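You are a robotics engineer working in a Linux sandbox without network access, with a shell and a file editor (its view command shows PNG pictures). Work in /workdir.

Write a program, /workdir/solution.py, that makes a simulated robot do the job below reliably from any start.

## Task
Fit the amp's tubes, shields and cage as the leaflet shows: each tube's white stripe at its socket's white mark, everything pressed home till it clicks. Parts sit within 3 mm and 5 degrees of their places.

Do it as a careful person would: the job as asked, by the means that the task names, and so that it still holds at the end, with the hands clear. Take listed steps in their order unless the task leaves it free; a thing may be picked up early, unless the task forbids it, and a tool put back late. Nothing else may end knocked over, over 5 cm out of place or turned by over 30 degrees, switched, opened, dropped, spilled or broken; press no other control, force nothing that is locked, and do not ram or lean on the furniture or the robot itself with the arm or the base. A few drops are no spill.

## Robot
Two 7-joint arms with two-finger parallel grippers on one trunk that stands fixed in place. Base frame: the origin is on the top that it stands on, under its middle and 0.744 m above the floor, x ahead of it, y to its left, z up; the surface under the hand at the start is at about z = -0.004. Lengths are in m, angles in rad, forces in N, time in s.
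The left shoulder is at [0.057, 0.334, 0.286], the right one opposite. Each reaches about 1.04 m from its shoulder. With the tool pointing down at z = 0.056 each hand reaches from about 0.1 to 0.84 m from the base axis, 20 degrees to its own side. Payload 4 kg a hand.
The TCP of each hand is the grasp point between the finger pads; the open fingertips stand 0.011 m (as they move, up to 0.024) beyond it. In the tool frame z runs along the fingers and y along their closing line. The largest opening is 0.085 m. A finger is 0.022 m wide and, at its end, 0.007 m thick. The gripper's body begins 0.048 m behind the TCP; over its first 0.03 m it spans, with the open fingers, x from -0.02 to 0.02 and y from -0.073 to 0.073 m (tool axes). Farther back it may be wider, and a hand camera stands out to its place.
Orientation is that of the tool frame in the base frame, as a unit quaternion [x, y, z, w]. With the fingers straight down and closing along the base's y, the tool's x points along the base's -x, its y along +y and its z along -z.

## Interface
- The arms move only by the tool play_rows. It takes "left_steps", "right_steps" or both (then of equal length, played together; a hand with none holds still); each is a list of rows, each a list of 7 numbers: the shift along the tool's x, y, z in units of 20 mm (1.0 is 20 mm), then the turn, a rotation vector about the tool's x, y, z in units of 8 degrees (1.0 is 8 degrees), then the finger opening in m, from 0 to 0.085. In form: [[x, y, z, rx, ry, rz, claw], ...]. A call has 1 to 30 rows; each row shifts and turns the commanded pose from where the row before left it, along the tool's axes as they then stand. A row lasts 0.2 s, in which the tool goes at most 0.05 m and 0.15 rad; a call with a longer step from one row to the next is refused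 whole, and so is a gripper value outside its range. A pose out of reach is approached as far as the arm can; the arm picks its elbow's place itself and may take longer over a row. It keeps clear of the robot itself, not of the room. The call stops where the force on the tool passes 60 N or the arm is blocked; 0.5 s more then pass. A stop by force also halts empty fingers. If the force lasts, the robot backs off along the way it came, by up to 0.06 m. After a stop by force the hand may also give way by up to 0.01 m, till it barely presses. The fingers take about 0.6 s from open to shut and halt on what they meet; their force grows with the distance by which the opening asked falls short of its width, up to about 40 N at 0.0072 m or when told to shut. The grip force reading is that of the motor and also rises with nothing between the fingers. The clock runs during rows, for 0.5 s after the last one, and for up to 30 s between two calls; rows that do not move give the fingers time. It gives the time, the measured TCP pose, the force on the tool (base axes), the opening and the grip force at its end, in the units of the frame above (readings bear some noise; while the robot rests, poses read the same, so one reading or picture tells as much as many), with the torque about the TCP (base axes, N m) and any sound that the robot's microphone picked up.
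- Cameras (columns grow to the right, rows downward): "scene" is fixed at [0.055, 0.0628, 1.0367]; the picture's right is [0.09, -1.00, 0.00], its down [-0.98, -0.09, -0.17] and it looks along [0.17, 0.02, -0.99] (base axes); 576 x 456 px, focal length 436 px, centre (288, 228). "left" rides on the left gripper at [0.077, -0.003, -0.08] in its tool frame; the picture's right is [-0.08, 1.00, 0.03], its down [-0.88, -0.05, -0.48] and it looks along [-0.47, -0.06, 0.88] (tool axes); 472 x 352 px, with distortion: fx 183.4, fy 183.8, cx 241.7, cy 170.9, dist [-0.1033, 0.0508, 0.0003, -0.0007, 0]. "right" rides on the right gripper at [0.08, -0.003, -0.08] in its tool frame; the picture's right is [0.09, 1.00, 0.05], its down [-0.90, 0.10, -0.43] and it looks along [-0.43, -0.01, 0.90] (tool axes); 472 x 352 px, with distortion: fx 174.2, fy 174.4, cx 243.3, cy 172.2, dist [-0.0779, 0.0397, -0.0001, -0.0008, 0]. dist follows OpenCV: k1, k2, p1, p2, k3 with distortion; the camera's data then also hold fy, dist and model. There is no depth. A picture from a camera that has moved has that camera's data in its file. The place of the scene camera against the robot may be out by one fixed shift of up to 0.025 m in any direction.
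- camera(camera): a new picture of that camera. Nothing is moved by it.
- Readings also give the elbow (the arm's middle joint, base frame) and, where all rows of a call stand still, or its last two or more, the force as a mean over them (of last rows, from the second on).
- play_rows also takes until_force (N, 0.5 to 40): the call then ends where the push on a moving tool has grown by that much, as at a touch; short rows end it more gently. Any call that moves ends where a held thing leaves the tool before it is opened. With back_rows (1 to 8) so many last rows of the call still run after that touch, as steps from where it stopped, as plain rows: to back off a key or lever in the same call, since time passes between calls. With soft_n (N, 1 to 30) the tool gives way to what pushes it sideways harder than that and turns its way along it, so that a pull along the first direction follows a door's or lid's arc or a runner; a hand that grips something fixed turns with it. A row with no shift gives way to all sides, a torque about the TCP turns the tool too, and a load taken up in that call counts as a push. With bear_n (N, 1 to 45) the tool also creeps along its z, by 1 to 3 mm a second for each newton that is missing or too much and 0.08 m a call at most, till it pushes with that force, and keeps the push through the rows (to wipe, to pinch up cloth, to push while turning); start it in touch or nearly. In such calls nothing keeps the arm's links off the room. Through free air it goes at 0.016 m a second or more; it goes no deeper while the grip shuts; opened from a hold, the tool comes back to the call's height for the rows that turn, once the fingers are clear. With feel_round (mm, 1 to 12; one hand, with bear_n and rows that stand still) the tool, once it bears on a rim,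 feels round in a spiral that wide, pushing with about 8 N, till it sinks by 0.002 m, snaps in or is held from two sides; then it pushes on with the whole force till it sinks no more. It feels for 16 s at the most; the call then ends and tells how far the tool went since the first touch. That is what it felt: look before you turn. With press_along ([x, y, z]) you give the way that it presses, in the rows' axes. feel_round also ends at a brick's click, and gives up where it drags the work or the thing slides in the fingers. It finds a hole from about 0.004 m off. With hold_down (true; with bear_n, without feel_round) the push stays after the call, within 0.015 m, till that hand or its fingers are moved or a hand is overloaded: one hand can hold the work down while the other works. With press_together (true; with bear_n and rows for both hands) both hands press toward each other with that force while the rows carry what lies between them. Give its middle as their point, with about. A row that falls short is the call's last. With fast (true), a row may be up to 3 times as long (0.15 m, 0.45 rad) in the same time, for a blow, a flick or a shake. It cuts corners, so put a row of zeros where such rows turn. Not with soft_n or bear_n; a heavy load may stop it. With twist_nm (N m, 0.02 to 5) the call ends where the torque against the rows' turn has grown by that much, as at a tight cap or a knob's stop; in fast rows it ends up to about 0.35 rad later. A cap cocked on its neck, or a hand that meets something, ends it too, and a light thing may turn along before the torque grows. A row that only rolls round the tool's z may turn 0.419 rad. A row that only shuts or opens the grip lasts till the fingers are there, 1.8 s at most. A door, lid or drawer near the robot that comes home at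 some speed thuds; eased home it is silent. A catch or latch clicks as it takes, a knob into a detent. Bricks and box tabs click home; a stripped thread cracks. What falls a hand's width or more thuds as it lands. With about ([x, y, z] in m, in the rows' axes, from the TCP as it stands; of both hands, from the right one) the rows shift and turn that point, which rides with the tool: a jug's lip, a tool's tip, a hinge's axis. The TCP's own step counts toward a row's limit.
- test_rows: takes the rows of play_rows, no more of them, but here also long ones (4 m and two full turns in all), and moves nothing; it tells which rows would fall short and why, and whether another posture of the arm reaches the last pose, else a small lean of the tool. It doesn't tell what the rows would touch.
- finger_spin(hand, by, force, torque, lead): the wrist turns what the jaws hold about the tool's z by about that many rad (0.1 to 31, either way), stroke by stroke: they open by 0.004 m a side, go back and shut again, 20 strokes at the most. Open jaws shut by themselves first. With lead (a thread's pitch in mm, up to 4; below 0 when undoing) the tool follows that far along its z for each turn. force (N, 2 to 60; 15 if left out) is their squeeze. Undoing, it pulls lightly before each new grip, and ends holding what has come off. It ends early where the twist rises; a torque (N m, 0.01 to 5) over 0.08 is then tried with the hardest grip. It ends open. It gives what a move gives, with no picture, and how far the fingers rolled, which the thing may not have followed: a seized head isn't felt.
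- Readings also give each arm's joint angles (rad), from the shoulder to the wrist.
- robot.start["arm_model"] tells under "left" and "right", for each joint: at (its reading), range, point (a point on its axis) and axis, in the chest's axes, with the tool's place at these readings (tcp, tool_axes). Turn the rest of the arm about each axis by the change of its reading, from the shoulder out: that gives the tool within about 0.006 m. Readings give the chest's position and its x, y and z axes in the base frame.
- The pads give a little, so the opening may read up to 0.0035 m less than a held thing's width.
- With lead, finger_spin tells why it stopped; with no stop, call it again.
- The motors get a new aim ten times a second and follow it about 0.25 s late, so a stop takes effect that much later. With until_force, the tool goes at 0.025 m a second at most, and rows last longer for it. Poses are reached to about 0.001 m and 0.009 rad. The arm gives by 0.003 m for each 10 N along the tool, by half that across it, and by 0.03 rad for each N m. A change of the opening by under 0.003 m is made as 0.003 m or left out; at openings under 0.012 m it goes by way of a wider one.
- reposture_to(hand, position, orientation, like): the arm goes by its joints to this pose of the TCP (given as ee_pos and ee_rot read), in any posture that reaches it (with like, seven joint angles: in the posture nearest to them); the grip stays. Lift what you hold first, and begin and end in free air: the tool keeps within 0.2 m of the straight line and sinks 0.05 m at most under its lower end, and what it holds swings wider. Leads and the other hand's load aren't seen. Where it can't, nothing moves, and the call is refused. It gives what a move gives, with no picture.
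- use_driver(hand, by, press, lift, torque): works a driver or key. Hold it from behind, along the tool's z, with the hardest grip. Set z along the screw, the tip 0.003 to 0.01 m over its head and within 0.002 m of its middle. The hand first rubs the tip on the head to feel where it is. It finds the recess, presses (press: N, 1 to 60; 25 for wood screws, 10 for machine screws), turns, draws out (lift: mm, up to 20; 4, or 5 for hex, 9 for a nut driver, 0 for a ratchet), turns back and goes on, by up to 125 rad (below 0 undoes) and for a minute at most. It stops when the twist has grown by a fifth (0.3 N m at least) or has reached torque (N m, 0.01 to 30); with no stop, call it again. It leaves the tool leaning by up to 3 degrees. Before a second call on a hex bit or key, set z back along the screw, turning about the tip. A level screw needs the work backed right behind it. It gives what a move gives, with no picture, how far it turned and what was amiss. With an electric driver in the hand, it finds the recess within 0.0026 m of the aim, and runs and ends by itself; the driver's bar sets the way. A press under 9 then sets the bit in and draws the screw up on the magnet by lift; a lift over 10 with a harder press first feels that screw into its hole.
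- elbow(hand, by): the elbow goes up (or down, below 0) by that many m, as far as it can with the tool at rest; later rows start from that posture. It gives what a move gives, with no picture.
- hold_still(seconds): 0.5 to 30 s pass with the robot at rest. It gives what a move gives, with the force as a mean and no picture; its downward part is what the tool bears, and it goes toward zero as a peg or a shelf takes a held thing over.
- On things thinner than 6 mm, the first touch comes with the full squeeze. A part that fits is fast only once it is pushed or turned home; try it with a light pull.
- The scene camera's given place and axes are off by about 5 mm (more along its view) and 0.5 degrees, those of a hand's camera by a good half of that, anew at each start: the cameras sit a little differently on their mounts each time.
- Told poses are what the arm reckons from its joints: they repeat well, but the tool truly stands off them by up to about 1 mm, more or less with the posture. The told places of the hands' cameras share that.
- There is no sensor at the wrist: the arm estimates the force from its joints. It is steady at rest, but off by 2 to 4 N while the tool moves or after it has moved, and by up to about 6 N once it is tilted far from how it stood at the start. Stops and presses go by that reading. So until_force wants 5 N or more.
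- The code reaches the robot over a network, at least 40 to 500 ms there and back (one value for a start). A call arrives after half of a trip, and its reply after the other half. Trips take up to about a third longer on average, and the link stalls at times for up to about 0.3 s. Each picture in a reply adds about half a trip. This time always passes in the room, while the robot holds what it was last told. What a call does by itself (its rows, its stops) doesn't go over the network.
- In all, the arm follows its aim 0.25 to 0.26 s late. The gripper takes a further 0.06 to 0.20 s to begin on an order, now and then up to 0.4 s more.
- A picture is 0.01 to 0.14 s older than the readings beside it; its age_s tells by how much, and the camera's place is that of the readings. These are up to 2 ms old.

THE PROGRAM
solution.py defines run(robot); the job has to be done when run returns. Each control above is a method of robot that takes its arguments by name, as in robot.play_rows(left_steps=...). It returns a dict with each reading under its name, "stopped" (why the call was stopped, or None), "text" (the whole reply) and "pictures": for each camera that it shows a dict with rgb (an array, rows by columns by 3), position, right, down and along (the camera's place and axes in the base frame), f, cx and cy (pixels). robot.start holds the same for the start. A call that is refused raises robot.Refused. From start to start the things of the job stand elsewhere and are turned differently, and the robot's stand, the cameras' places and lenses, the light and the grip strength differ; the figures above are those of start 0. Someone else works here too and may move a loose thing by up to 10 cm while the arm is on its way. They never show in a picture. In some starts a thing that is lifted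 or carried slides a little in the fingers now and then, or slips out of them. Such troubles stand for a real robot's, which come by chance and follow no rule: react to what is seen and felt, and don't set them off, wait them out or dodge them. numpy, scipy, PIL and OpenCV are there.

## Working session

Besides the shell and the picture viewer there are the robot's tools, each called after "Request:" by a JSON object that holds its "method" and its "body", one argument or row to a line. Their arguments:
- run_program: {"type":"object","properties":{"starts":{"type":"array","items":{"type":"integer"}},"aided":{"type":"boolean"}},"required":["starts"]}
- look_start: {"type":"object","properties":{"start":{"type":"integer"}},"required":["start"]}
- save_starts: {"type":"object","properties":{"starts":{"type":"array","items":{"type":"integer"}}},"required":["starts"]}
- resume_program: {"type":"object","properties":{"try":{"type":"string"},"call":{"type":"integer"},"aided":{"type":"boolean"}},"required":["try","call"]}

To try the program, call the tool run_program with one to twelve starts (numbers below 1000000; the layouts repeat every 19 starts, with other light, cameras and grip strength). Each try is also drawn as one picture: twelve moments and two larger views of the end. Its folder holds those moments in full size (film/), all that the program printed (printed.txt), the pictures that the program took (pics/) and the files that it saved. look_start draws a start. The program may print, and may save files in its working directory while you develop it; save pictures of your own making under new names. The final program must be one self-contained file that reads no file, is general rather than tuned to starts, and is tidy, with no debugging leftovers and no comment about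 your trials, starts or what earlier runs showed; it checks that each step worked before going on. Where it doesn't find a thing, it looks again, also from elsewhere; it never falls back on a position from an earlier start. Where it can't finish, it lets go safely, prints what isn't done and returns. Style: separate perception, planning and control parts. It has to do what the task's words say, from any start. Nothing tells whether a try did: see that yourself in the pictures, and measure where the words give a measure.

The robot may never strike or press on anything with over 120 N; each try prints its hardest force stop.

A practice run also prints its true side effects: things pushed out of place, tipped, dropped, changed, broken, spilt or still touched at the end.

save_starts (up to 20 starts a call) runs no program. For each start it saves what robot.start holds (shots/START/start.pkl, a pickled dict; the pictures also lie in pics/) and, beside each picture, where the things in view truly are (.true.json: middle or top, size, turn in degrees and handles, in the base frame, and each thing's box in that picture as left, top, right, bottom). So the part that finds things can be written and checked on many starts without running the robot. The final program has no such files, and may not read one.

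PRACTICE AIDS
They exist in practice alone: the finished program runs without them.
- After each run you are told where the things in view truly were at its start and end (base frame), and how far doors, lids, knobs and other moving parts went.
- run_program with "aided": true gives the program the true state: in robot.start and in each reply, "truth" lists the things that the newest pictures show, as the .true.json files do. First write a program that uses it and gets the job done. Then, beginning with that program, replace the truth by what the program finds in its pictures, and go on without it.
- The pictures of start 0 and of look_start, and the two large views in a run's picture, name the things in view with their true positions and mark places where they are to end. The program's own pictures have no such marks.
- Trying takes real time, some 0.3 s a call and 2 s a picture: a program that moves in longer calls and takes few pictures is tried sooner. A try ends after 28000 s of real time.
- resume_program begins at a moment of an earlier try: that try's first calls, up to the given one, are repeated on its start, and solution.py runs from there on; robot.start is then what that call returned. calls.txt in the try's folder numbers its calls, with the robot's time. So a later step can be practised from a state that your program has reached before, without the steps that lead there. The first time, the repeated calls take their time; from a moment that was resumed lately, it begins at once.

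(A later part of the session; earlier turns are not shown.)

```bash
cd /workdir && cat src/t_job.py
```

```text
# ======================================================================================
# The job
# ======================================================================================

# Where along the row of sockets to look, from which azimuth and elevation, and the camera's rolls.
CALIBRATION_VIEWS = [(0.03, 115, 48, range(0, 360, 30)), (0.06, 180, 62, range(0, 360, 30)),
                     (-0.06, 180, 62, range(0, 360, 30)), (0.02, 180, 80, (0, 15, -15)),
                     (0, 180, 85, (90, 75, 105)), (-0.02, 180, 80, (180, 165, 195))]


def overhead(distance):
    """Camera offsets: straight above if the arm gets there, else leaning."""
    return [distance * EZ, (distance + 0.04) * EZ] + [
        distance * bearing(azimuth, np.radians(elevation)) / np.sin(np.radians(elevation))
        for elevation in (70, 50) for azimuth in angles_to(360, 90)]


def aslant(distance, azimuth, elevation):
    """Camera offsets near a bearing, which is given in degrees."""
    return [(distance + more) * bearing(np.radians(azimuth + aside), np.radians(elevation + higher))
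            for more, higher in ((0, 0), (0.03, 12)) for aside in (0, 25, -25)]


class Job:
    def __init__(self, robot):
        self.body, self.bench = Body(robot), None
        self.steps, self.held = list(STEPS), {}
        self.is_surveyed = False

    # ---- getting about

    def solids(self, without=None, headroom=0.04):
        return unknown_room() if self.bench is None else room(self.bench, headroom) + self.bench.solids(without)

    def travel(self, hand, tool, posture):
        self.body.travel(hand, tool, posture, self.solids())

    def look(self, hand, target, offsets, **options):
        """A list with the picture of a target, empty if the hand can't get a view of it."""
        view = self.body.look(hand, target, offsets, options.pop("solids", self.solids()), **options)
        return [] if view is None else [view]

    def park(self, hand):
        place = np.array([0.38, 0.4 if hand == "left" else -0.4, 0.36])
        if np.linalg.norm(self.body.tool(hand)[:3, 3] - place) < 0.01:
            return
        mover = self.body.mover(hand, self.solids())
        tools = [pose(place, DOWN) @ spin(angle) for angle in angles_to(360, 90)]
        (posture, _), tool = min(((reachable(mover, [tool]), tool) for tool in tools), key=lambda o: o[0][1])
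        if posture is None:
            raise Setback(f"the {hand} arm can't get out of the way")
        self.travel(hand, tool, posture)

    def hands_for(self, point):
        return HANDS if point[1] > 0 else HANDS[::-1]

    # ---- finding things

    def find_amp(self):
        """Finds the amp and the leaflet, and calibrates the hand cameras on the sockets."""
        self.bench, views, amp = None, [], None
        for hand in HANDS:
            self.park(hand)
        for hand, y in (("left", 0.0), ("left", 0.15), ("right", -0.15), ("right", 0.0)):
            self.park(other(hand))
            views += self.look(hand, (0.4, y, 0.05), aslant(0.42, 180, 75))
            if (amp := spot_amp(views[-1:])) is not None:
                break
        else:
            raise Setback("the amp is not in sight")
        for hand, side in zip(HANDS, (1, -1)):
            self.park(other(hand))
            for y, azimuth in ((0.05, 180), (0.22, 170)):
                views += self.look(hand, amp.point([0.2, side * y, 0.1]), aslant(0.42, side * azimuth, 55))
        if (leaflet := find_leaflet(views, amp)) is None:
            raise Setback("the leaflet is not in sight")
        self.bench, close = Bench(amp, leaflet), []
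        solids = self.solids(headroom=0.105)
        for hand, side in (("right", -1), ("left", 1)):
            self.park(other(hand))
            for y, azimuth, elevation, rolls in CALIBRATION_VIEWS:
                offsets = [distance * bearing(np.radians(side * azimuth), np.radians(elevation))
                           for distance in (0.17, 0.195, 0.22)]
                close += self.look(hand, amp.point([0, side * y, SOCKET_TOP]), offsets, solids=solids, rolls=rolls)
        if (amp := calibrate(close, amp, self.body.mounts)) is None:
            raise Setback("the sockets are not seen well enough")
        self.bench = Bench(amp, find_leaflet(views, amp) or leaflet)
        note("amp", amp=amp, leaflet=self.bench.leaflet, views=views + close, mounts=self.body.mounts, support=DEBUG["leaflet"])  # DEV

    def survey(self):
        """Looks over the whole bench for the parts that are still to be fitted."""
        bench, views = self.bench, []
        wanted = [kind for kind, _ in self.steps]
        for shift in (0.0, 0.065):
            places = grid(np.arange(0.13, 0.6, 0.13) - shift, np.arange(-0.35, 0.43, 0.14) - shift, [bench.amp.bench])
            places[:, 1] += bench.amp.frame[1, 3] / 2
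            places = [place for place in places if bench.leaflet.distance(place + 0.05 * EZ) > 0]
            for hand in HANDS:
                self.park(other(hand))
                for place in sorted((p for p in places if self.hands_for(p)[0] == hand), key=lambda p: abs(p[1])):
                    views += self.look(hand, place, overhead(0.26), solids=self.solids(headroom=0.115))
            bench.locate_holder(views)
            if bench.holder is not None and wanted[0].is_tube:
                views += self.look_at_holder()
            bench.survey(views, wanted)
            note("survey", bench=bench, views=views, wanted=wanted, found=[(p.kind.name, round(p.score, 2), p.middle) for p in bench.loose])  # DEV
            if len(bench.loose) == len(wanted):
                break
        self.is_surveyed = True

    def look_at_holder(self):
        holder, views = self.bench.holder, []
        hand = self.hands_for(holder[:3, 3])[0]
        self.park(other(hand))
        along = np.degrees(np.arctan2(holder[1, 0], holder[0, 0]))
        for azimuth, x in ((90, 0.05), (90, -0.05), (-90, 0)):
            views += self.look(hand, carry(holder, [x, 0, 0.05]), aslant(0.25, along + azimuth, 48),
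                               solids=self.solids(headroom=0.115))
        return views

    def examine(self, part):
        """Fits a loose part anew from close by, and finds which end is its top."""
        bench, views = self.bench, []
        distance = 0.21 if part.kind is CAGE else 0.17
        along = np.degrees(np.arctan2(part.axis[1], part.axis[0]))
        bearings = (0, 180, 90) if part.kind is SHIELD else (45, 165, 285)
        screens = bench.screens(part)
        for hand in self.hands_for(part.middle):
            self.park(other(hand))
            for offsets in [overhead(distance)] + [aslant(distance, along + azimuth, 52) for azimuth in bearings]:
                views += self.look(hand, part.middle, offsets)
            if len(views) > 2:
                break
        found = refine(part, views, screens)
        note("examine", part=part, found=found, views=views, screens=screens, score=found.score, ends=DEBUG.get("ends"))  # DEV
        if found.score < FOUND:
            self.is_surveyed = False
            raise Setback(f"the {part.kind.name} is not where it was seen")
        part.frame, part.score = found.frame, found.score
        bench.refit_near(part, views)

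    # ---- handling parts

    def hold(self, hand, part):
        """Notes what a hand holds, in its tool frame."""
        self.held = {} if part is None else {hand: part}
        self.body.loads = {name: part_balls(part) if name in self.held else NO_BALLS for name in HANDS}

    def shut_on(self, hand, grasp):
        width = self.body.grip(hand, 0)
        note("shut", hand=hand, width=width, expected=grasp.width)  # DEV
        return max(grasp.width - 0.0045, 0.0008) < width < grasp.width + 0.004

    def reach_in(self, hand, grasp):
        """Moves open jaws from the approach round a part and shuts them; backs out if that fails."""
        body = self.body
        stopped = (body.glide(hand, grasp.approach) or body.glide(hand, grasp.tool @ pose(EZ * -0.04))
                   or body.glide(hand, grasp.tool, 0.004, until_force=9))
        if stopped or not self.shut_on(hand, grasp):
            body.grip(hand, grasp.opening)
            body.glide(hand, grasp.approach)
            raise Setback(f"the {hand} hand did not get its grip ({stopped or 'wrong width'})")

    def pick(self, kind):
        body, bench = self.body, self.bench
        if not self.is_surveyed or kind not in [part.kind for part in bench.loose]:
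            self.survey()
        choices = [part for part in bench.loose if part.kind is kind]
        if not choices:
            raise Setback(f"no {kind.name} is in sight")
        part = min(choices, key=lambda p: min([g.cost for g in clear_grasps(p, self.solids(p, 0), body.cameras["left"])], default=9) - 3 * p.score)
        for _ in range(8):
            self.examine(part)
            grasp = plan_pick(part, {hand: Mover(body.stance(hand), body.stance(other(hand)), self.solids(part, 0), NO_BALLS)
                                     for hand in self.hands_for(part.middle)})
            note("grasp", grasp=grasp, cost=grasp and grasp.cost, bench=bench, part=part)  # DEV
            if grasp is not None:
                break
            self.make_room(part)
        else:
            raise Setback(f"there is no room to grasp the {kind.name}")
        hand = grasp.hand
        self.park(other(hand))
        body.grip(hand, grasp.opening)
        self.travel(hand, grasp.approach, grasp.posture)
        self.confirm(part, hand)
        self.reach_in(hand, grasp)
        bench.loose.remove(part)
        self.hold(hand, part.moved(inverse(grasp.tool)))
        if stopped := body.glide(hand, pose(EZ * 0.07) @ grasp.tool, 0.012):
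            raise Setback(f"lifting the {kind.name} was stopped: {stopped}")

    def confirm(self, part, hand):
        """A last look, in case the part has been moved meanwhile."""
        view = self.body.picture(hand)
        seen = best_fit([part], [view], self.bench.screens(part), 0.004)
        note("confirm", part=part, found=seen, views=[view], score=seen.score, shift=seen.middle - part.middle)  # DEV
        if seen.score < 0.3 * part.score or np.linalg.norm(seen.middle - part.middle) > 0.004:
            raise Setback(f"the {part.kind.name} has moved")

    def make_room(self, part):
        raise Setback("no room")

    def hand_over(self, giver):
        """Passes the held part to the other hand, which takes it by its top."""
        body, taker, held = self.body, other(giver), self.held[giver]
        self.park(taker)
        body.grip(taker, OPEN)
        offer = next(plan_handovers(held, body.stance(giver), body.stance(taker), self.solids(), self.bench.amp.bench), None)
        if offer is None:
            raise Setback("the hands find no place to meet")
        self.travel(giver, *offer)
        part = held.moved(body.tool(giver))
        views = [body.picture(giver)]
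        round_axis = axes_from(part.axis, body.tool(giver)[:3, 2])
        distance = 0.24 if part.kind is CAGE else 0.17
        for sign in (1, -1):
            views += self.look(taker, part.middle, [distance * round_axis @ bearing(sign * np.radians(azimuth), np.radians(elevation))
                                                   for elevation, azimuth in grid((35, 50, 65), (60, 90, 30))])
        for attempt in range(2):
            found = fit_held(held, giver, views)
            note("offer", hand=giver, part=held, found=found, views=views, score=found.score, shift=found.middle - held.middle, at=part.middle, axis=part.axis)  # DEV
            if found.score > 0.15:
                held = found
                self.hold(giver, held)
            if attempt == 0:
                grasp = plan_receipt(held.moved(body.tool(giver)), body.stance(giver), body.stance(taker), self.solids())
                if grasp is None:
                    raise Setback(f"the {taker} hand can't get at the top of the {held.kind.name}")
                in_part = inverse(body.tool(giver) @ held.frame) @ grasp.tool
                self.travel(taker, grasp.approach, grasp.posture)
                views += [body.picture(taker)]
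        part = held.moved(body.tool(giver))
        grasp = replace(grasp, tool=part.frame @ in_part)
        body.grip(taker, grasp.opening)
        self.reach_in(taker, grasp)
        body.grip(giver, body.width(giver) + 0.018)
        self.hold(taker, part.moved(inverse(body.tool(taker))))
        body.glide(giver, body.aims[giver] @ pose(EZ * -0.06), 0.012)
        self.park(giver)
        body.grip(giver, OPEN)

    def inspect(self, hand):
        """Turns the held part before the other hand's camera to measure how it is held."""
        body, watcher, held = self.body, other(hand), self.held[hand]
        self.park(watcher)
        body.grip(watcher, OPEN)
        showing = next(plan_showings(held, body.stance(hand), body.stance(watcher), self.solids(), self.bench.amp.bench), None)
        if showing is None:
            raise Setback(f"there is no room to look at the {held.kind.name}")
        tool, posture, way, viewpoint = showing
        self.travel(hand, tool, posture)
        self.travel(watcher, *viewpoint)
        views = [body.picture(watcher)]
        for angle in angles_to(360, 60)[1:]:
            if stopped := body.glide(hand, tool @ spin(way * angle), swing=0.3):
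                raise Setback(f"turning the {held.kind.name} was stopped: {stopped}")
            views.append(body.picture(watcher))
        found = fit_held(held, hand, views)
        stripe = stripe_angle(found, [view.seen_from(hand) for view in views]) if held.kind.is_tube else np.pi
        note("inspect", hand=hand, part=held, found=found, views=views + [body.picture(hand)], score=found.score, foot=found.frame[:3, 3], axis=found.axis, stripe=stripe, ev=DEBUG.get("stripe"), st=DEBUG.get("stripes"), at=tool[:3, 3])  # DEV
        self.park(watcher)
        if found.score < 0.2 or stripe is None:
            raise Setback(f"the {held.kind.name} is not seen well in the hand")
        self.hold(hand, replace(found, frame=found.frame @ spin(stripe - np.pi)))

    def insert(self, hand, seat):
        """Lowers the held part onto its seat, presses it home and lets go."""
        body, held = self.body, self.held[hand]
        turns = angles_to(360, 30 if held.kind is SHIELD else 180 if held.kind is CAGE else 360)
        covered = [part.length for part in self.bench.seated if seat.solid().distance(part.middle) < 0]
        rise = max(covered, default=0.03) + 0.03
        placing = plan_placing(held, [seat.frame @ spin(angle) for angle in turns], rise, body.mover(hand, self.solids()))
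        if placing is None:
            raise Setback(f"the {hand} arm can't reach the seat of the {held.kind.name}")
        tool, posture = placing
        above = pose(EZ * rise) @ tool
        self.travel(hand, above, posture)
        note("hover", hand=hand, part=held, views=[body.picture(hand)], seat=seat, expect=held.moved(body.tool(hand)).middle)  # DEV
        body.sounds.clear()
        tool = self.lower(hand, tool, rise, held.kind)
        is_home = tool is not None and self.press(hand, tool)
        if not is_home:
            body.glide(hand, above, 0.01)
            raise Setback(f"the {held.kind.name} did not click home")
        body.grip(hand, body.width(hand) + 0.009)
        self.hold(hand, None)
        self.bench.seated.append(seat)
        body.glide(hand, pose(EZ * 0.07) @ body.aims[hand], 0.012)
        body.grip(hand, OPEN)

    def lower(self, hand, tool, rise, kind):
        """Feels the way down to a tool pose, trying spots round it. Gives the pose that went in, or None."""
        body = self.body
        body.glide(hand, pose(EZ * (rise - 0.02)) @ tool, 0.01)
        spots = [np.zeros(3), *0.0016 * heading(angles_to(360, 60)), *0.003 * heading(angles_to(360, 30))]
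        for spot in spots:
            aim = pose(spot) @ tool
            height = body.tool(hand)[2, 3] - tool[2, 3]
            body.glide(hand, pose(EZ * height) @ aim)
            stopped = body.glide(hand, pose(EZ * -0.002) @ aim, 0.003, until_force=7)
            height = body.tool(hand)[2, 3] - tool[2, 3]
            note("lower", spot=spot, height=height, stopped=stopped, force=body.force(hand), sounds=list(body.sounds), off=body.tool(hand)[:3, 3] - aim[:3, 3])  # DEV
            if body.sounds or height < (0.003 if kind is CAGE else 0.0055):
                return aim
            body.glide(hand, pose(EZ * (height + 0.003)) @ aim)
        return None

    def press(self, hand, tool):
        """Pushes down harder step by step until the part clicks, then eases off. Tells if it clicked."""
        body = self.body
        touch = body.tool(hand)[2, 3] - tool[2, 3]
        rest = body.force(hand)[2]
        for depth in np.arange(0.002, 0.026, 0.002):
            if body.sounds or body.force(hand)[2] > 46:
                break
            stopped = body.glide(hand, pose(EZ * (touch - depth)) @ tool)
            note("press", depth=depth, height=body.tool(hand)[2, 3] - tool[2, 3], force=body.force(hand), stopped=stopped, sounds=list(body.sounds))  # DEV
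        body.glide(hand, pose(EZ * (body.tool(hand)[2, 3] - tool[2, 3])) @ tool)
        return bool(body.sounds)

    def verify(self, hand, seat):
        amp, views = self.bench.amp, []
        front = np.degrees(np.arctan2(-amp.frame[1, 0], -amp.frame[0, 0]))
        for aside in (-30, 30):
            views += self.look(hand, seat.point(EZ * 0.03), aslant(0.18 if seat.kind is not CAGE else 0.24, front + aside, 48))
        freedoms = [slide(0.003 * way) for way in (EX, EY, 2 * EZ)]
        found = fit_part(seat, freedoms, views, self.bench.screens(seat))
        stripe = stripe_angle(found, views, self.bench.screens(seat)) if seat.kind.is_tube else None
        note("verify", part=seat, found=found, views=views, score=found.score, shift=found.middle - seat.middle, stripe=stripe and np.degrees(stripe) - 180, seat=seat.middle)  # DEV

    def fit(self, kind, place):
        seat = Part(kind, self.bench.amp.scale, pose(self.bench.amp.point(place), self.bench.amp.frame[:3, :3]))
        if not self.held:
            self.pick(kind)
        (hand, held), = self.held.items()
        if not is_top_hold(held):
            self.hand_over(hand)
            hand = other(hand)
        self.inspect(hand)
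        self.insert(hand, seat)
        self.steps.pop(0)
        self.verify(hand, seat)

    def recover(self):
        for hand in list(self.held):
            if self.body.grip(hand, 0) < 0.0008:
                self.hold(hand, None)
                self.is_surveyed = False
        for hand in HANDS:
            if hand not in self.held:
                self.body.grip(hand, OPEN)

    def work(self):
        if self.bench is None:
            self.find_amp()
        setbacks = 0
        while self.steps and setbacks < 4:
            checkpoint(self)  # DEV
            try:
                self.fit(*self.steps[0])
                setbacks = 0
            except Setback as setback:
                print(f"Setback: {setback}")
                note("setback", text=str(setback))  # DEV
                setbacks += 1
                self.recover()
        for hand in HANDS:
            self.park(hand)
        print("left:", [kind.name for kind, _ in self.steps])


def run(robot):
    Job(robot).work()
```

```bash
cd /workdir && cat src/r_body.py src/q_shove.py
```

```text
# ======================================================================================
# Control: the robot
# ======================================================================================

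class Setback(Exception):
    """A step did not work; the caller may look again and repeat it."""


class Body:
    """The robot's readings and its basic moves."""

    def __init__(self, robot):
        self.robot, self.readings = robot, dict(robot.start)
        chest = pose(self.readings["chest position"], np.array(self.readings["chest axes"]).T)
        self.arms = {hand: Arm(self.readings["arm_model"][hand], chest) for hand in HANDS}
        self.cameras = {hand: inverse(self.tool(hand)) @ View(self.readings["pictures"][hand], hand).told
                        for hand in HANDS}
        self.mounts = {camera: np.zeros(6) for camera in HANDS + ("scene",)}
        self.aims = {hand: self.tool(hand) for hand in HANDS}
        self.openings = {hand: OPEN for hand in HANDS}
        self.loads = {hand: NO_BALLS for hand in HANDS}
        self.sounds = []

    def tool(self, hand):
        return pose(self.readings[hand + "_ee_pos"], Rotation.from_quat(self.readings[hand + "_ee_rot"]).as_matrix())

    def posture(self, hand):
        return np.array(self.readings[hand + "_joint angles"])

    def width(self, hand):
        return float(np.clip(self.readings[hand + "_width"], 0, OPEN))

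    def force(self, hand):
        return np.array(self.readings[hand + "_ft_force"])

    def stance(self, hand):
        return Stance(self.arms[hand], self.cameras[hand], self.posture(hand), self.width(hand), self.loads[hand])

    def mover(self, hand, solids):
        return Mover(self.stance(hand), self.stance(other(hand)), solids)

    def _take_in(self, reply):
        self.readings.update(reply)
        if reply.get("heard"):
            self.sounds.append(str(reply["heard"]))
        return reply["stopped"]

    def picture(self, camera):
        data = self.robot.camera(camera=camera)["pictures"][camera]
        view = View(data, camera, self.mounts[camera])
        view.tools = {hand: self.tool(hand) for hand in HANDS}
        view.blockers = np.vstack([replace(self.stance(hand), load=NO_BALLS).balls() for hand in HANDS])
        return view

    def play(self, hand, aims, **options):
        """Leads the tool through the poses, one a row. Tells why it stopped early, if it did."""
        for first in range(0, len(aims), 30):
            rows, before = [], self.aims[hand]
            for aim in aims[first:first + 30]:
                step, before = inverse(before) @ aim, aim
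                rows.append([*(step[:3, 3] / 0.02).tolist(), *(np.degrees(rotvec(step[:3, :3])) / 8).tolist(),
                             float(self.openings[hand])])
            stopped = self._take_in(self.robot.play_rows(**{hand + "_steps": rows}, **options))
            self.aims[hand] = self.tool(hand) if stopped else before
            if stopped:
                return stopped
        return None

    def glide(self, hand, target, step=0.025, swing=0.12, **options):
        return self.play(hand, interpolate(self.aims[hand], target, step, swing), **options)

    def grip(self, hand, opening):
        self.openings[hand] = float(np.clip(opening, 0, OPEN))
        self.play(hand, [self.aims[hand]] * 2)
        return self.width(hand)

    def travel(self, hand, tool, posture, solids):
        """Goes by the joints to a tool pose along a clear route."""
        route = self.mover(hand, solids).route(posture)
        if route is None:
            raise Setback(f"no clear route for the {hand} arm")
        for like in route[:-1]:
            self._swing(hand, like)
        self._swing(hand, route[-1], tool)

    def _swing(self, hand, like, aim=None, halvings=3):
        """One straight move of the joints; in halves where the arm won't take it whole."""
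        aim = self.arms[hand].forward(like)[2][0] if aim is None else aim
        try:
            stopped = self._take_in(self.robot.reposture_to(
                hand=hand, position=aim[:3, 3].tolist(), like=like.tolist(),
                orientation=Rotation.from_matrix(aim[:3, :3]).as_quat().tolist()))
        except self.robot.Refused as refusal:
            print("REFUSED", refusal, self.posture(hand), like)  # DEV
            if not halvings:
                raise Setback(f"the {hand} arm refused a move: {refusal}") from None
            self._swing(hand, (self.posture(hand) + like) / 2, None, halvings - 1)
            self._swing(hand, like, aim, halvings - 1)
            return
        self.aims[hand] = self.tool(hand) if stopped else aim
        if stopped:
            raise Setback(f"the {hand} arm was stopped: {stopped}")
        if np.abs(self.posture(hand) - like).max() > 0.6:
            raise Setback(f"the {hand} arm took another posture than planned")

    def look(self, hand, target, offsets, solids, rolls=range(0, 360, 30)):
        """A picture of the target from one of the offsets; None if the arm gets to none."""
        for tool, posture in self.mover(hand, solids).viewpoints(np.asarray(target, float), offsets, rolls)[:3]:
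            try:
                self.travel(hand, tool, posture, solids)
            except Setback as setback:
                print(f"Looking from elsewhere: {setback}")
                continue
            return self.picture(hand)
        return None
# ======================================================================================
# Planning: making room to grasp a part
# ======================================================================================

HOLDER_LEEWAY = (0.038, np.radians(21))


@dataclass
class Shove:
    """A hand that slides a part, or else the holder, over the bench by a shift (x, y, angle)."""
    part: Part
    grasp: Grasp
    shift: np.ndarray
    motions: np.ndarray


def pressing_holds(part):
    """Fingertips that bear on a lying part from above; a round one they straddle."""
    if part.kind is CAGE:
        top = part.middle + EZ * (np.abs(part.frame[2, :3]) @ part.solid().half)
        for angle, pitch in grid(angles_to(180, 30), (0, 0.35, -0.35)):
            closing = heading(angle)
            if part.solid().distance(top + 0.042 * closing) < 0.003:
                for tool in jaws_at(top + EZ * 0.011 * abs(np.sin(pitch)), turn(closing * pitch) @ -EZ, closing, 0.07):
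                    yield Grasp(tool, 0.07, 0.07, abs(pitch))
        return
    down = axes_from(part.axis, -EZ)[:, 0]
    for height, roll, pitch in grid((0.0225, 0.038, 0.05), (0, 0.2, -0.2, 0.4, -0.4), (0, 0.3, -0.3, 0.6, -0.6)):
        across = turn(part.axis * roll) @ down
        tips = part.point(EZ * height) - across * (0.75 * part.radius + 0.011 * abs(np.sin(pitch)))
        forward, opening = np.cos(pitch) * across + np.sin(pitch) * part.axis, 1.3 * part.radius
        for tool in jaws_at(tips, forward, np.cross(across, part.axis), opening):
            yield Grasp(tool, opening, opening, 3 * abs(roll) + 2 * abs(pitch) + 20 * abs(height - 0.038))


def holder_grasps(holder, scale):
    width = 2 * scale * HOLDER[1, 1]
    for along, pitch in grid(np.linspace(-0.1, 0.1, 11), (0, 0.3, -0.3, 0.55, -0.55)):
        for tool in jaws_at(scale * np.array([along, 0, 0.013]), turn(EY * pitch) @ -EZ, EY, width):
            yield Grasp(holder @ tool, width + 0.016, width, 6 * abs(along) + abs(pitch))


def free_slides(balls, centre, shifts, solids):
    """Those of the shifts about a centre that run the balls into nothing, each with its motions."""
    stages = shifts[:, None] * np.linspace(0, 1, 9)[:, None]
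    motions = np.tile(np.eye(4), stages.shape[:2] + (1, 1))
    motions[..., :3, :3] = turn(stages.reshape(-1, 3) * EZ).reshape(stages.shape + (3,))
    motions[..., :3, 3] = stages * [1, 1, 0] + centre - motions[..., :3, :3] @ centre
    placed = place_balls(motions, balls)
    free = np.ones(len(shifts), bool)
    for solid in solids:
        gaps = gap_to_solids(placed, [solid], 0.01).reshape(stages.shape[:2])
        free &= gaps.min(1) >= min(gaps[0, 0] - 0.0005, 0.006)
    return list(zip(shifts[free], motions[free, 1:]))


def shifts_round(lengths, degrees, along):
    ways = grid(lengths, np.arctan2(along[1], along[0]) + angles_to(360, 22.5), np.radians(degrees))
    return np.unique((ways[:, :1] * heading(ways[:, 1]) + ways[:, 2:] * EZ).round(6), axis=0)


def rim_balls(solid):
    """Small balls along a box's edges."""
    points = carry(solid.frame, np.vstack([box_outline(sign * np.ones(3), -solid.half, solid.half, 0.04)
                                           for sign in (1, -1)]).reshape(-1, 3))
    return np.unique(np.column_stack([points, np.full(len(points), 0.001)]).round(5), axis=0)


def part_slides(part, solids):
    if part.kind is CAGE:
        balls, degrees = rim_balls(part.solid()), range(-120, 121, 30)
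    else:
        balls, degrees = part_balls(part) - [0, 0, 0, 0.002], range(-60, 61, 30)
    shifts = shifts_round((0, 0.015, 0.03, 0.05, 0.08, 0.12, 0.17), degrees, part.axis)
    ends = part.middle + shifts
    in_reach = (ends[:, 0] > min(0.12, part.middle[0])) & (np.abs(ends[:, 1]) < max(0.42, abs(part.middle[1])))
    return free_slides(balls, part.middle, shifts[in_reach & shifts.any(1)], solids)


def holder_slides(bench, part, so_far):
    if bench.holder is None or bench.holder_solids()[0].distance(part.middle) > 0.1:
        return []
    shifts = shifts_round((0, 0.018, 0.036), range(-20, 21, 10), bench.holder[:3, 0])
    total = shifts + so_far
    allowed = (np.hypot(*total.T[:2]) < HOLDER_LEEWAY[0]) & (np.abs(total[:, 2]) < HOLDER_LEEWAY[1]) & shifts.any(1)
    rest = replace(bench, holder=None, loose=[part for part in bench.loose if not bench.in_holder(part)])
    outline = block(bench.holder, *bench.amp.scale * (HOLDER_PAD + [(0, 0, 0.008), (0, 0, 0.012)]))
    return free_slides(rim_balls(outline), bench.holder[:3, 3], shifts[allowed], room(rest, 0) + rest.solids())


def plan_shove(part, bench, stances, holder_shift):
    """The first step of the least sliding of the holder and of the part that makes it easy to grasp."""
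    def cost(shift):
        return 0.8 + 20 * np.hypot(*shift[:2]) + abs(shift[2])

    easy = [grasp.moved(inverse(part.frame)) for grasp in grasps_of(part)
            if grasp.cost < 1.7 and grasp.opening > grasp.width + 0.015]
    easy = list({tuple(grasp.tool[:3, :3].round(2).ravel()): grasp
                 for grasp in sorted(easy, key=lambda grasp: -grasp.cost)}.values())
    index = bench.loose.index(part)
    queue = [(0.0, None, None)] + [(cost(shift), (shift, motions), None)
                                   for shift, motions in holder_slides(bench, part, holder_shift)]
    for _ in range(2500):
        if not queue:
            break
        so_far, holder_slide, part_slide = queue.pop(min(range(len(queue)), key=lambda i: queue[i][0]))
        after = bench if holder_slide is None else bench.with_holder_moved(holder_slide[1][-1])
        moved = after.loose[index]
        solids = room(after, 0) + after.solids(moved)
        if part_slide is None and abs(moved.axis[2]) < 0.5:
            queue += [(so_far + 0.8 + cost(way[0]), holder_slide, way) for way in part_slides(moved, solids)]
        frame = moved.frame if part_slide is None else part_slide[1][-1] @ moved.frame
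        if not so_far or not plan_grasp([grasp.moved(frame) for grasp in easy], stances, solids, least=0.0025):
            continue
        shoves = []
        if holder_slide is not None:
            grasps = list(holder_grasps(bench.holder, bench.amp.scale))
            others = room(bench, 0) + replace(bench, holder=None).solids()
            shoves.append(Shove(None, plan_grasp(grasps, stances, others, holder_slide[1], 0.002), *holder_slide))
        if part_slide is not None:
            shoves.append(Shove(part, plan_grasp(list(pressing_holds(moved)), stances, solids, part_slide[1]), *part_slide))
        if all(shove.grasp for shove in shoves):
            DEBUG["shoves"] = shoves, _  # DEV
            return shoves[0]
    return None
```

```bash
cd /workdir && cat src/p_grasp.py src/n_world.py
```

```text
# ======================================================================================
# Planning: grasps, handovers and seats
# ======================================================================================

OPEN = 0.085
TOP_GRIP = 0.028
CAGE_WALL = 0.003


@dataclass
class Grasp:
    """A tool pose with the jaws' opening before they shut and the width that they should then hold."""
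    tool: np.ndarray
    opening: float
    width: float
    cost: float = 0.0
    hand: str = None
    posture: np.ndarray = None

    @property
    def approach(self):
        return self.tool @ pose(EZ * -0.07)

    def moved(self, matrix):
        return replace(self, tool=matrix @ self.tool)


def is_top_hold(part):
    """Whether a part, given in the tool frame, is held by its top."""
    return part.axis[2] < -0.85


def jaws_at(tips, forward, closing, width):
    """Both tool poses that put the middle between the fingertips at a point."""
    tool = pose(tips - forward * fingertip(width), axes_from(forward, np.cross(closing, forward)))
    return tool, tool @ spin(np.pi)


def top_grasps(part, rolls):
    width = 2 * part.kind.top_radius * part.scale
    tips = carry(part.frame, EZ * (part.length - TOP_GRIP))
    for roll in [0.0] if part.kind is CAGE else rolls:
        for tool in jaws_at(tips, -part.axis, part.frame[:3, :3] @ heading(roll), width):
            for play, cost in ((0.022, 0), (0.01, 0.6)):
                yield Grasp(tool, width + play, width, cost)


def side_grasps(part):
    """Grasps across a round part that leave its top free for the other hand."""
    down = axes_from(part.axis, -EZ)[:, 0]
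    highest = part.length - TOP_GRIP - 0.016
    for height, roll, pitch, depth in grid((0.017, 0.0225, 0.029, 0.046), (0, 12, -12, 24, -24, 36, -36),
                                           (-30, -15, 0, 15, 30, 45, 60), (0.01, 0.007, 0.0045)):
        if height * part.scale > highest:
            continue
        width = 2 * part.scale * (part.kind.radius if height < 0.04 else part.kind.top_radius)
        across = turn(part.axis * np.radians(roll)) @ down
        forward = np.cos(np.radians(pitch)) * across + np.sin(np.radians(pitch)) * part.axis
        cost = abs(roll) / 30 + abs(pitch - 5) / 40 + 20 * abs(height - 0.0225) + 250 * (0.01 - depth)
        for tool in jaws_at(part.point(EZ * height) + depth * forward, forward, np.cross(across, part.axis), width):
            camera_in_way = 0.7 * (tool[:3, 0] @ part.axis > 0)
            for play, tight in ((0.018, 0), (0.009, 0.4), (0.004, 1.2)):
                yield Grasp(tool, width + play, width, cost + camera_in_way + tight)


def wall_grasps(cage):
    """Pinches of a wall at the cage's open end, the inner finger passing under the next wall's edge."""
    half = cage.corners[1]
    for up, side in ((EX, EY), (-EX, EY), (EY, EX), (-EY, EX)):
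        for sign, pitch in grid((-1, 1), np.radians((35, 45, 60, 90))):
            forward, under = np.sin(pitch) * EZ - np.cos(pitch) * up, -np.cos(pitch) * EZ - np.sin(pitch) * up
            corner = up * (half - CAGE_WALL) + sign * side * (half - CAGE_WALL / 2)
            tips = corner + 0.0145 * under + 0.029 * cage.scale * forward
            for tool in jaws_at(tips, forward, side, CAGE_WALL):
                cost = abs(pitch - 0.8) + 0.3 * (tool[:3, 0] @ under < 0)
                yield Grasp(cage.frame @ tool, 0.022, CAGE_WALL, cost)


def grasps_of(part):
    """The grasps of a loose part that come from above."""
    if part.axis[2] > 0.9:
        grasps = top_grasps(part, angles_to(180, 15))
    else:
        grasps = wall_grasps(part) if part.kind is CAGE else side_grasps(part)
    return [grasp for grasp in grasps if grasp.tool[2, 2] < -0.45]


def clear_grasps(grasps, solids, camera, motions=(), least=0.0008):
    """The grasps for which the hand has room, also through the motions; the best first."""
    groups, clear = {}, []
    for grasp in grasps:
        groups.setdefault(grasp.opening, []).append(grasp)
    for opening, group in groups.items():
        tools, balls = np.array([grasp.tool for grasp in group]), hand_balls(opening, camera[:3, 3])
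        stages = [tools @ pose(EZ * -back) for back in (-0.001, 0.015, 0.04, 0.07)] + [m @ tools for m in motions]
        gaps = np.full(len(tools), 0.01)
        for stage in stages:
            if (left := gaps > least).any():
                gaps[left] = np.minimum(gaps[left], gap_to_solids(place_balls(stage[left], balls), solids, 0.01))
        clear += [replace(grasp, cost=grasp.cost + 500 * max(0.0035 - gap, 0))
                  for grasp, gap in zip(group, gaps) if gap > least]
    return sorted(clear, key=lambda grasp: grasp.cost)


def reachable(mover, tools, tries=3):
    """The best posture for the first tool pose from which the arm can follow the others, and its effort."""
    postures, efforts = mover.options(tools[0])
    for posture, effort in list(zip(postures, efforts))[:tries]:
        if len(tools) == 1 or mover.follow(posture, tools[1:]) is not None:
            return posture, effort
    return None, np.inf


def plan_grasp(grasps, stances, solids, motions=(), least=0.0008):
    """The best of the grasps that an arm can reach, lead through the motions and lift; or None.

    Earlier stances are preferred. The other arm is taken to be out of the way.
    """
    best, tried = None, set()
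    for rank, (hand, stance) in enumerate(stances.items()):
        clear = clear_grasps(grasps, solids + [s.column() for s in stances.values()], stance.camera, motions, least)
        if not clear:
            break
        mover = Mover(stance, stances[other(hand)], solids, NO_BALLS)
        for grasp in clear:
            if best is not None and grasp.cost + 0.7 * rank > best.cost - 0.3:
                break
            key = (hand, *np.round(grasp.tool[:3, :3], 2).ravel(), *np.round(grasp.tool[:3, 3] / 0.04))
            if key not in tried:
                tried.add(key)
                path = [grasp.approach, grasp.tool] + [motion @ grasp.tool for motion in motions]
                posture, effort = reachable(mover, path + [pose(EZ * 0.07) @ path[-1]])
                cost = grasp.cost + 0.7 * rank + 0.1 * effort
                if posture is not None and (best is None or cost < best.cost):
                    best = replace(grasp, cost=cost, hand=hand, posture=posture)
    return best


def part_balls(part):
    """Balls that cover a part."""
    if part.kind is CAGE:
        centres, radius = part.point(grid([0], np.linspace(-0.042, 0.042, 4), np.linspace(0.016, 0.09, 4))), 0.033
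    else:
        centres, radius = part.point(grid([0], [0], np.linspace(0.01, part.kind.length - 0.01, 5))), part.radius + 0.002
    return np.column_stack([centres, np.full(len(centres), radius)])


def receiving_grasps(part, giver_tool):
    """Top grasps of a held part; jaws that cross the giver's straighten it and come first."""
    closing = part.frame[:3, :3].T @ giver_tool[:3, 1]
    grasps = top_grasps(part, np.arctan2(closing[1], closing[0]) + np.array([np.pi / 2, 0]))
    return [replace(grasp, cost=abs(grasp.tool[:3, 1] @ giver_tool[:3, 1])) for grasp in grasps if not grasp.cost]


def plan_receipt(part, giver, taker, solids):
    """How the taker gets at the top of the part that the giver holds as it stands, or None."""
    giver_tool = giver.arm.forward(giver.posture)[2][0]
    mover = Mover(replace(taker, width=2 * part.radius + 0.022), replace(giver, load=NO_BALLS), solids)
    found = []
    for grasp in receiving_grasps(part, giver_tool):
        if mover.hand_gaps(np.array([grasp.tool, grasp.approach])).min() > 0.002:
            posture, effort = reachable(mover, [grasp.approach, grasp.tool], 2)
            if posture is not None:
                found.append(replace(grasp, cost=grasp.cost + 0.3 * effort, posture=posture))
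    return min(found, key=lambda grasp: grasp.cost, default=None)


def plan_handovers(held, giver, taker, solids, bench_height):
    """Tool poses and postures in which the giver can offer its part: low, and in front of the amp."""
    side = np.sign(taker.arm.shoulder[1])
    mover, offers = Mover(giver, taker, solids), []
    for x, y, z, azimuth, elevation, roll in grid((0.21, 0.27, 0.33), (-0.16, -0.08, 0), (0.15, 0.21, 0.28),
                                                  (90, 65), (10, 40, 70), (0, 40, -40, 90, -90)):
        axis = bearing(side * np.radians(azimuth), np.radians(elevation))
        axes = axes_from(axis, -EZ) @ turn(EZ * np.radians(roll)) @ axes_from(held.axis, EZ).T
        tool = pose([x, side * y, bench_height + z] - axes @ held.middle, axes)
        offers.append((8 * x + 10 * z + abs(roll) / 60 + abs(elevation - 25) / 60, tool))
    gaps = mover.hand_gaps(np.array([tool for _, tool in offers]))
    for _, tool in sorted((offer for offer, gap in zip(offers, gaps) if gap > 0.03), key=lambda offer: offer[0]):
        part = held.moved(tool)
        reach = next(top_grasps(part, [0.0]))
        if not (giver.arm.has_room_for(tool @ pose(EZ * -0.06)) and taker.arm.has_room_for(reach.approach)):
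            continue
        body = np.array([(0, 0, -back, 0.075) for back in (0.08, 0.16, 0.24)])
        if gap_to_solids(place_balls(reach.tool, body), solids)[0] < 0.01:
            continue
        posture, _ = reachable(mover, [tool, tool @ pose(EZ * -0.06)], 2)
        if posture is not None and plan_receipt(part, replace(giver, posture=posture), taker, solids):
            yield tool, posture


def plan_showings(held, holder, watcher, solids, bench_height):
    """Poses in which the holder can turn its part a full turn before the watcher's camera.

    Yields the holder's tool pose and posture, the way to turn, and the watcher's tool pose and posture.
    """
    side, mover = np.sign(watcher.arm.shoulder[1]), Mover(holder, watcher, solids)
    way = -1.0 if holder.posture[6] > 0 else 1.0
    distance = {CAGE: 0.21, SHIELD: 0.15}.get(held.kind, 0.125)
    for z, y, x, elevation, azimuth in grid((0.09, 0.14, 0.2), (0.04, -0.03, -0.1), (0.21, 0.27), (45, 65), (70, 40)):
        foot = np.array([x, side * y, bench_height + z])
        axes = axes_from(bearing(side * np.radians(azimuth), -np.radians(elevation)), EZ)
        tool = pose(foot, axes) @ pose(EZ * -held.frame[2, 3])
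        turning = np.array([tool @ spin(angle) for angle in angles_to(360, 30)])
        if mover.hand_gaps(turning).min() < 0.025 or not len(postures := mover.options(tool, 0.03)[0]):
            continue
        posture = np.append(postures[0][:6], -2.65 * way)
        tool = tool @ spin(holder.arm.signs[6] * (posture[6] - postures[0][6]))
        wide = mover.hand[mover.hand[:, 3] > 0.0095]
        sweep = np.vstack([replace(holder, posture=posture).balls(), place_balls(turning, wide).reshape(-1, 4)])
        offsets = [(distance + more) * axes @ bearing(np.radians(around), np.radians(ahead))
                   for more, ahead, around in grid((0, 0.025), (0, 15), (0, 35, -35))]
        target = foot - 0.025 * axes[:, 2]
        for view in Mover(watcher, holder, solids, sweep).viewpoints(target, offsets, range(0, 360, 30))[:1]:
            yield tool, posture, way * holder.arm.signs[6], view


def plan_placing(held, frames, rise, mover):
    """The tool pose that puts a held part at one of the frames, and the posture for a rise above it."""
    found = []
    for frame in frames:
        tool = frame @ inverse(held.frame)
        above = pose(EZ * rise) @ tool
        if mover.hand_gaps(above[None])[0] > 0.003:
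            posture, effort = reachable(mover, [above, pose(EZ * -0.012) @ tool])
            if posture is not None:
                found.append((effort, tool, posture))
    return min(found, key=lambda option: option[0])[1:] if found else None
# ======================================================================================
# Planning: room to move
# ======================================================================================

NO_BALLS = np.empty((0, 4))


def trunk_solids():
    """The mast between the robot's arms, and the plates that they stand on."""
    return [block(pose(), (-0.06, -0.056, -0.02), (0.052, 0.056, 0.1), True),
            *(block(pose((0.057, y, 0)), (-0.05, -0.05, -0.02), (0.05, 0.05, 0.017)) for y in (-0.334, 0.334)),
            block(pose(), (-0.12, -0.032, 0.09), (0.078, 0.032, 0.135)),
            block(pose((-0.005, 0, 0.12), turn(EY * -0.245)), (-0.028, -0.028, 0), (0.028, 0.028, 0.9), True)]


def unknown_room():
    """What to keep clear of before anything has been seen."""
    return trunk_solids() + [block(pose(), (-1, -2, -1), (2, 2, 0.15)), block(pose(), (0.45, -2, -1), (2, 2, 0.29)),
                             block(pose(), (0.64, -2, -1), (2, 2, 2))]


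def room(bench, headroom):
    """The bench top with headroom over it, the wall behind the leaflet, and the unseen sides."""
    page = bench.leaflet
    foot = pose(carry(page.frame, page.half * [-1, 0, -1]), axes_from(EZ, page.frame[:3, 0]))
    return [block(pose(), (-1, -2, -1), (2, 2, bench.amp.bench + headroom)), block(foot, (0.21, -2, -1), (2, 2, 2)),
            block(pose(), (0.4, 0.53, -1), (2, 2, 0.29)), block(pose(), (-1, 0.56, -1), (2, 2, 0.08)),
            block(pose(), (-1, -2, -1), (2, -0.58, 0.15))]


def fingertip(width):
    """How far the fingertips stand beyond the TCP at an opening."""
    return np.sqrt(0.0575 ** 2 - (width / 2 - 0.0057) ** 2) - 0.033


def hand_balls(width, camera):
    """Balls (x, y, z, radius) in the tool frame that fill out a hand with its camera."""
    tip, half = fingertip(width), width / 2
    swing = 0.695 - np.arcsin((half - 0.0057) / 0.0575)
    crank = np.array([0.0306 + 0.0317 * np.cos(swing - 0.12), -0.0835 + 0.0317 * np.sin(swing - 0.12)])
    side = [(x, half + radius - 0.0005, tip - back, radius) for back, radius in ((0.0035, 0.0042), (0.01, 0.0052))
            for x in (radius - 0.0117, 0, 0.0117 - radius)]
    side += [(x, half + 0.007, tip - 0.019, 0.007) for x in (-0.005, 0.005)]
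    side += [(x, half + 0.009, tip - 0.031, 0.009) for x in (-0.004, 0.004)]
    side += [(0, half + 0.017, tip - 0.043, 0.011)]
    for y, z in np.linspace([half + 0.0075, tip - 0.0445], [0.0132, -0.0775], 4)[:3]:
        side += [(x, y, z, 0.0075) for x in (-0.013, 0.013)]
    for y, z in np.linspace([half + 0.0255, tip - 0.051], crank, 3):
        side += [(x, y, z, 0.01) for x in (-0.006, 0.006)]
    side += [(x, 0.021, -0.086, 0.023) for x in (-0.009, 0.009)]
    side += [(0.052, 0.028, -0.158, 0.024), (-0.04, 0.008, -0.1, 0.022)]
    side = np.array(side)
    middle = [(0, 0, -0.115, 0.043), (0, 0, -0.155, 0.046), (0.052, 0, -0.158, 0.024),
              (*(camera + [0.006, 0, -0.014]), 0.026)]
    return np.vstack([side, side * [1, -1, 1, 1], middle])


def place_balls(frames, balls):
    """The balls as they stand at each of the poses."""
    frames = frames.reshape(-1, 4, 4)
    centres = balls[:, :3] @ frames[:, :3, :3].transpose(0, 2, 1) + frames[:, None, :3, 3]
    return np.concatenate([centres, np.broadcast_to(balls[:, 3:], centres.shape[:2] + (1,))], -1)


def link_balls(points):
    """Balls along the upper arm, the forearm and the wrist, from the joints' points."""
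    balls = []
    for start, end, shares, radius in ((1, 3, np.linspace(0, 1, 8), 0.062),
                                       (3, 5, np.linspace(0.17, 1, 6), 0.054),
                                       (5, 6, (0.33, 0.66), 0.046)):
        for share in shares:
            centre = points[:, start] + share * (points[:, end] - points[:, start])
            balls.append(np.column_stack([centre, np.full(len(centre), radius)]))
    return np.stack(balls, 1)


def gap_to_solids(balls, solids, horizon=0.06):
    """For each set of balls its least distance to the solids, up to the horizon."""
    gaps = np.full(len(balls), horizon)
    low, high = balls[..., :3].min(0), balls[..., :3].max(0)
    spread = np.linalg.norm(high - low, axis=1) / 2 + balls[0, :, 3]
    for solid in solids:
        near = solid.distance((low + high) / 2) - spread < horizon
        if near.any():
            gaps = np.minimum(gaps, (solid.distance(balls[:, near, :3]) - balls[:, near, 3]).min(1))
    return gaps


def gap_to_balls(balls, others):
    """For each set of balls its least distance to other balls."""
    squares = ((balls[..., :3] ** 2).sum(-1)[..., None] + (others[..., :3] ** 2).sum(-1)[..., None, :]
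               - 2 * balls[..., :3] @ np.swapaxes(others[..., :3], -1, -2))
    return (np.sqrt(np.maximum(squares, 0)) - balls[..., 3:] - others[..., None, :, 3]).min((1, 2))


@dataclass
class Stance:
    """How an arm stands: its posture, its opening and the balls of its load in the tool frame."""
    arm: Arm
    camera: np.ndarray
    posture: np.ndarray
    width: float
    load: np.ndarray = field(default_factory=NO_BALLS.copy)

    def hand(self):
        return np.vstack([hand_balls(self.width, self.camera[:3, 3]), self.load])

    def balls(self):
        points, _, tools = self.arm.forward(self.posture)
        return np.vstack([link_balls(points)[0], place_balls(tools, self.hand())[0]])

    def column(self):
        return block(pose(self.arm.shoulder), (-0.052, -0.052, -0.4), (0.052, 0.052, 0), True)


class Mover:
    """Plans for one arm among the solids, while the other arm stands still."""

    MARGIN = 0.015
    WEIGHTS = np.array([1.0, 1.2, 0.8, 1.0, 0.6, 0.6, 0.25])

    def __init__(self, stance, partner, solids, partner_balls=None):
        self.stance, self.arm, self.solids = stance, stance.arm, solids
        self.columns = [stance.column(), partner.column()]
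        self.hand = stance.hand()
        self.others = partner.balls() if partner_balls is None else partner_balls
        self.random = np.random.default_rng(0)

    def arm_gaps(self, postures):
        """Clearance of the links, and of the hand from its own arm."""
        points, _, tools = self.arm.forward(postures)
        links, hand = link_balls(points), place_balls(tools, self.hand)
        gaps = [gap_to_solids(links[:, 1:], self.solids), gap_to_solids(links[:, 8:], self.columns),
                gap_to_solids(hand, self.columns), gap_to_balls(hand, links[:, :7])]
        if len(self.others):
            gaps.append(gap_to_balls(links, self.others))
        return np.min(gaps, axis=0)

    def hand_gaps(self, tools):
        hand = place_balls(tools, self.hand)
        gaps = gap_to_solids(hand, self.solids + self.columns)
        return np.minimum(gaps, gap_to_balls(hand, self.others)) if len(self.others) else gaps

    def gaps(self, postures):
        return np.minimum(self.arm_gaps(postures), self.hand_gaps(self.arm.forward(postures)[2]))

    def effort(self, postures):
        """Joint travel from the present posture, with a surcharge on awkward postures."""
        travel = np.linalg.norm((postures - self.stance.posture) * self.WEIGHTS, axis=1)
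        twisted = np.maximum(np.abs(postures[:, [0, 2, 4]]) - [1.6, 2.0, 1.9], 0).sum(1)
        cramped = np.maximum(0.25 - self.arm.slack(postures), 0)
        return travel + 1.5 * twisted + 4 * cramped + 0.5 * np.maximum(np.abs(postures[:, 1]) - 1.1, 0)

    def options(self, tool, margin=MARGIN):
        """Clear postures for a tool pose and their efforts, the best first."""
        postures = self.arm.postures(tool)
        if not len(postures):
            return postures, np.empty(0)
        gaps = self.arm_gaps(postures)
        efforts = self.effort(postures) + 20 * np.maximum(0.045 - gaps, 0)
        order = [i for i in np.argsort(efforts) if gaps[i] > margin]
        return postures[order], efforts[order]

    def follow(self, posture, tools, margin=0.008):
        """The posture after straight moves through the tool poses; None if the arm can't follow."""
        trail = []
        for tool in tools:
            for step in interpolate(self.arm.forward(posture)[2][0], tool, 0.03, 0.3):
                (posture,), (reached,) = self.arm.settle(posture, step, 3)
                if not reached or self.arm.slack(posture) < 0.05:
                    return None
                trail.append(posture)
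        return posture if self.arm_gaps(np.array(trail)).min() > margin else None

    def _between(self, a, b):
        return np.linspace(a, b, int(np.abs((b - a) * self.WEIGHTS).sum() / 0.05) + 3)

    def route(self, goal):
        """Postures that lead to the goal by straight joint moves; None if none are found."""
        start = self.stance.posture
        ends = np.array([start, goal])
        end_gaps = self.gaps(ends) - 0.001

        def is_clear(a, b):
            postures = self._between(a, b)
            away = np.linalg.norm((postures[:, None] - ends) * self.WEIGHTS, axis=-1)
            needed = np.minimum(0.022, (end_gaps + 0.03 * away).min(1))
            return all((self.gaps(postures[i::3]) > needed[i::3]).all() for i in range(3))

        path = [start, goal] if is_clear(start, goal) else self._search(start, goal, is_clear)
        if path is None:
            return None
        path = self._shorten(path, is_clear)
        return [posture for a, b in zip(path, path[1:]) for posture in self._legs(a, b)]

    def _search(self, start, goal, is_clear):
        """Grows a tree of clear moves from each end until the two meet."""
        trees = [[[start]], [[goal]]]
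        for attempt in range(500):
            grown, facing = trees[attempt % 2], trees[1 - attempt % 2]
            branch = grown[self.random.integers(len(grown)) if attempt > 12 else 0]
            if attempt < 6 or attempt % 3 == 0:
                shift = self.random.normal(0, 0.01 * min(attempt, 7), 3) + EZ * (0.06 + 0.04 * (attempt // 2 % 3))
                tool = pose(shift) @ self.arm.forward(branch[-1])[2][0]
                new = self.arm.settle(branch[-1], tool)[0][0]
            else:
                pull = self.random.uniform(0, 0.7, 7) * (facing[0][0] - branch[-1])
                new = branch[-1] + pull + self.random.normal(0, 0.25, 7)
            new = np.clip(new, self.arm.low + 0.1, self.arm.high - 0.1)
            if new[3] < 0.4 or min(abs(new[1]), abs(new[5])) < 0.15 or not is_clear(branch[-1], new):
                continue
            grown.append(branch + [new])
            for twig in sorted(facing, key=lambda b: np.linalg.norm((b[-1] - new) * self.WEIGHTS))[:3]:
                if is_clear(new, twig[-1]):
                    path = grown[-1] + twig[::-1]
                    return path[::-1] if attempt % 2 else path
        return None

    @staticmethod
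    def _shorten(path, is_clear):
        kept = [0]
        while kept[-1] < len(path) - 1:
            here = kept[-1]
            kept.append(next(i for i in range(len(path) - 1, here, -1)
                             if i == here + 1 or is_clear(path[here], path[i])))
        return [path[i] for i in kept]

    def _legs(self, a, b):
        """Splits a joint move until the tool keeps near the straight line on each leg."""
        trace = self.arm.forward(np.linspace(a, b, 13))[2][:, :3, 3]
        bulge = np.linalg.norm(trace - np.linspace(trace[0], trace[-1], 13), axis=1).max()
        if bulge < 0.12 and trace[:, 2].min() > min(trace[0, 2], trace[-1, 2]) - 0.03:
            return [b]
        return self._legs(a, (a + b) / 2) + self._legs((a + b) / 2, b)

    def viewpoints(self, target, offsets, rolls):
        """Tool poses and postures that put the camera at one of the offsets from the target.

        Earlier offsets are preferred. The target shows in the half that the fingers leave free.
        """
        sight = self.stance.camera @ pose(axes=turn(EX * 0.2))
        found = []
        for rank, offset in enumerate(offsets):
            eye = pose(target + offset, axes_from(-np.asarray(offset), EY))
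            tools = np.array([eye @ spin(roll) @ inverse(sight) for roll in np.radians(rolls)])
            for tool in tools[self.hand_gaps(tools) > self.MARGIN]:
                postures, efforts = self.options(tool)
                if len(postures):
                    found.append((efforts[0] + 0.6 * rank, tool, postures[0]))
            if len(found) > 2 and min(f[0] for f in found) < 0.6 * rank + 1.6:
                break
        return [(tool, posture) for _, tool, posture in sorted(found, key=lambda f: f[0])]
```

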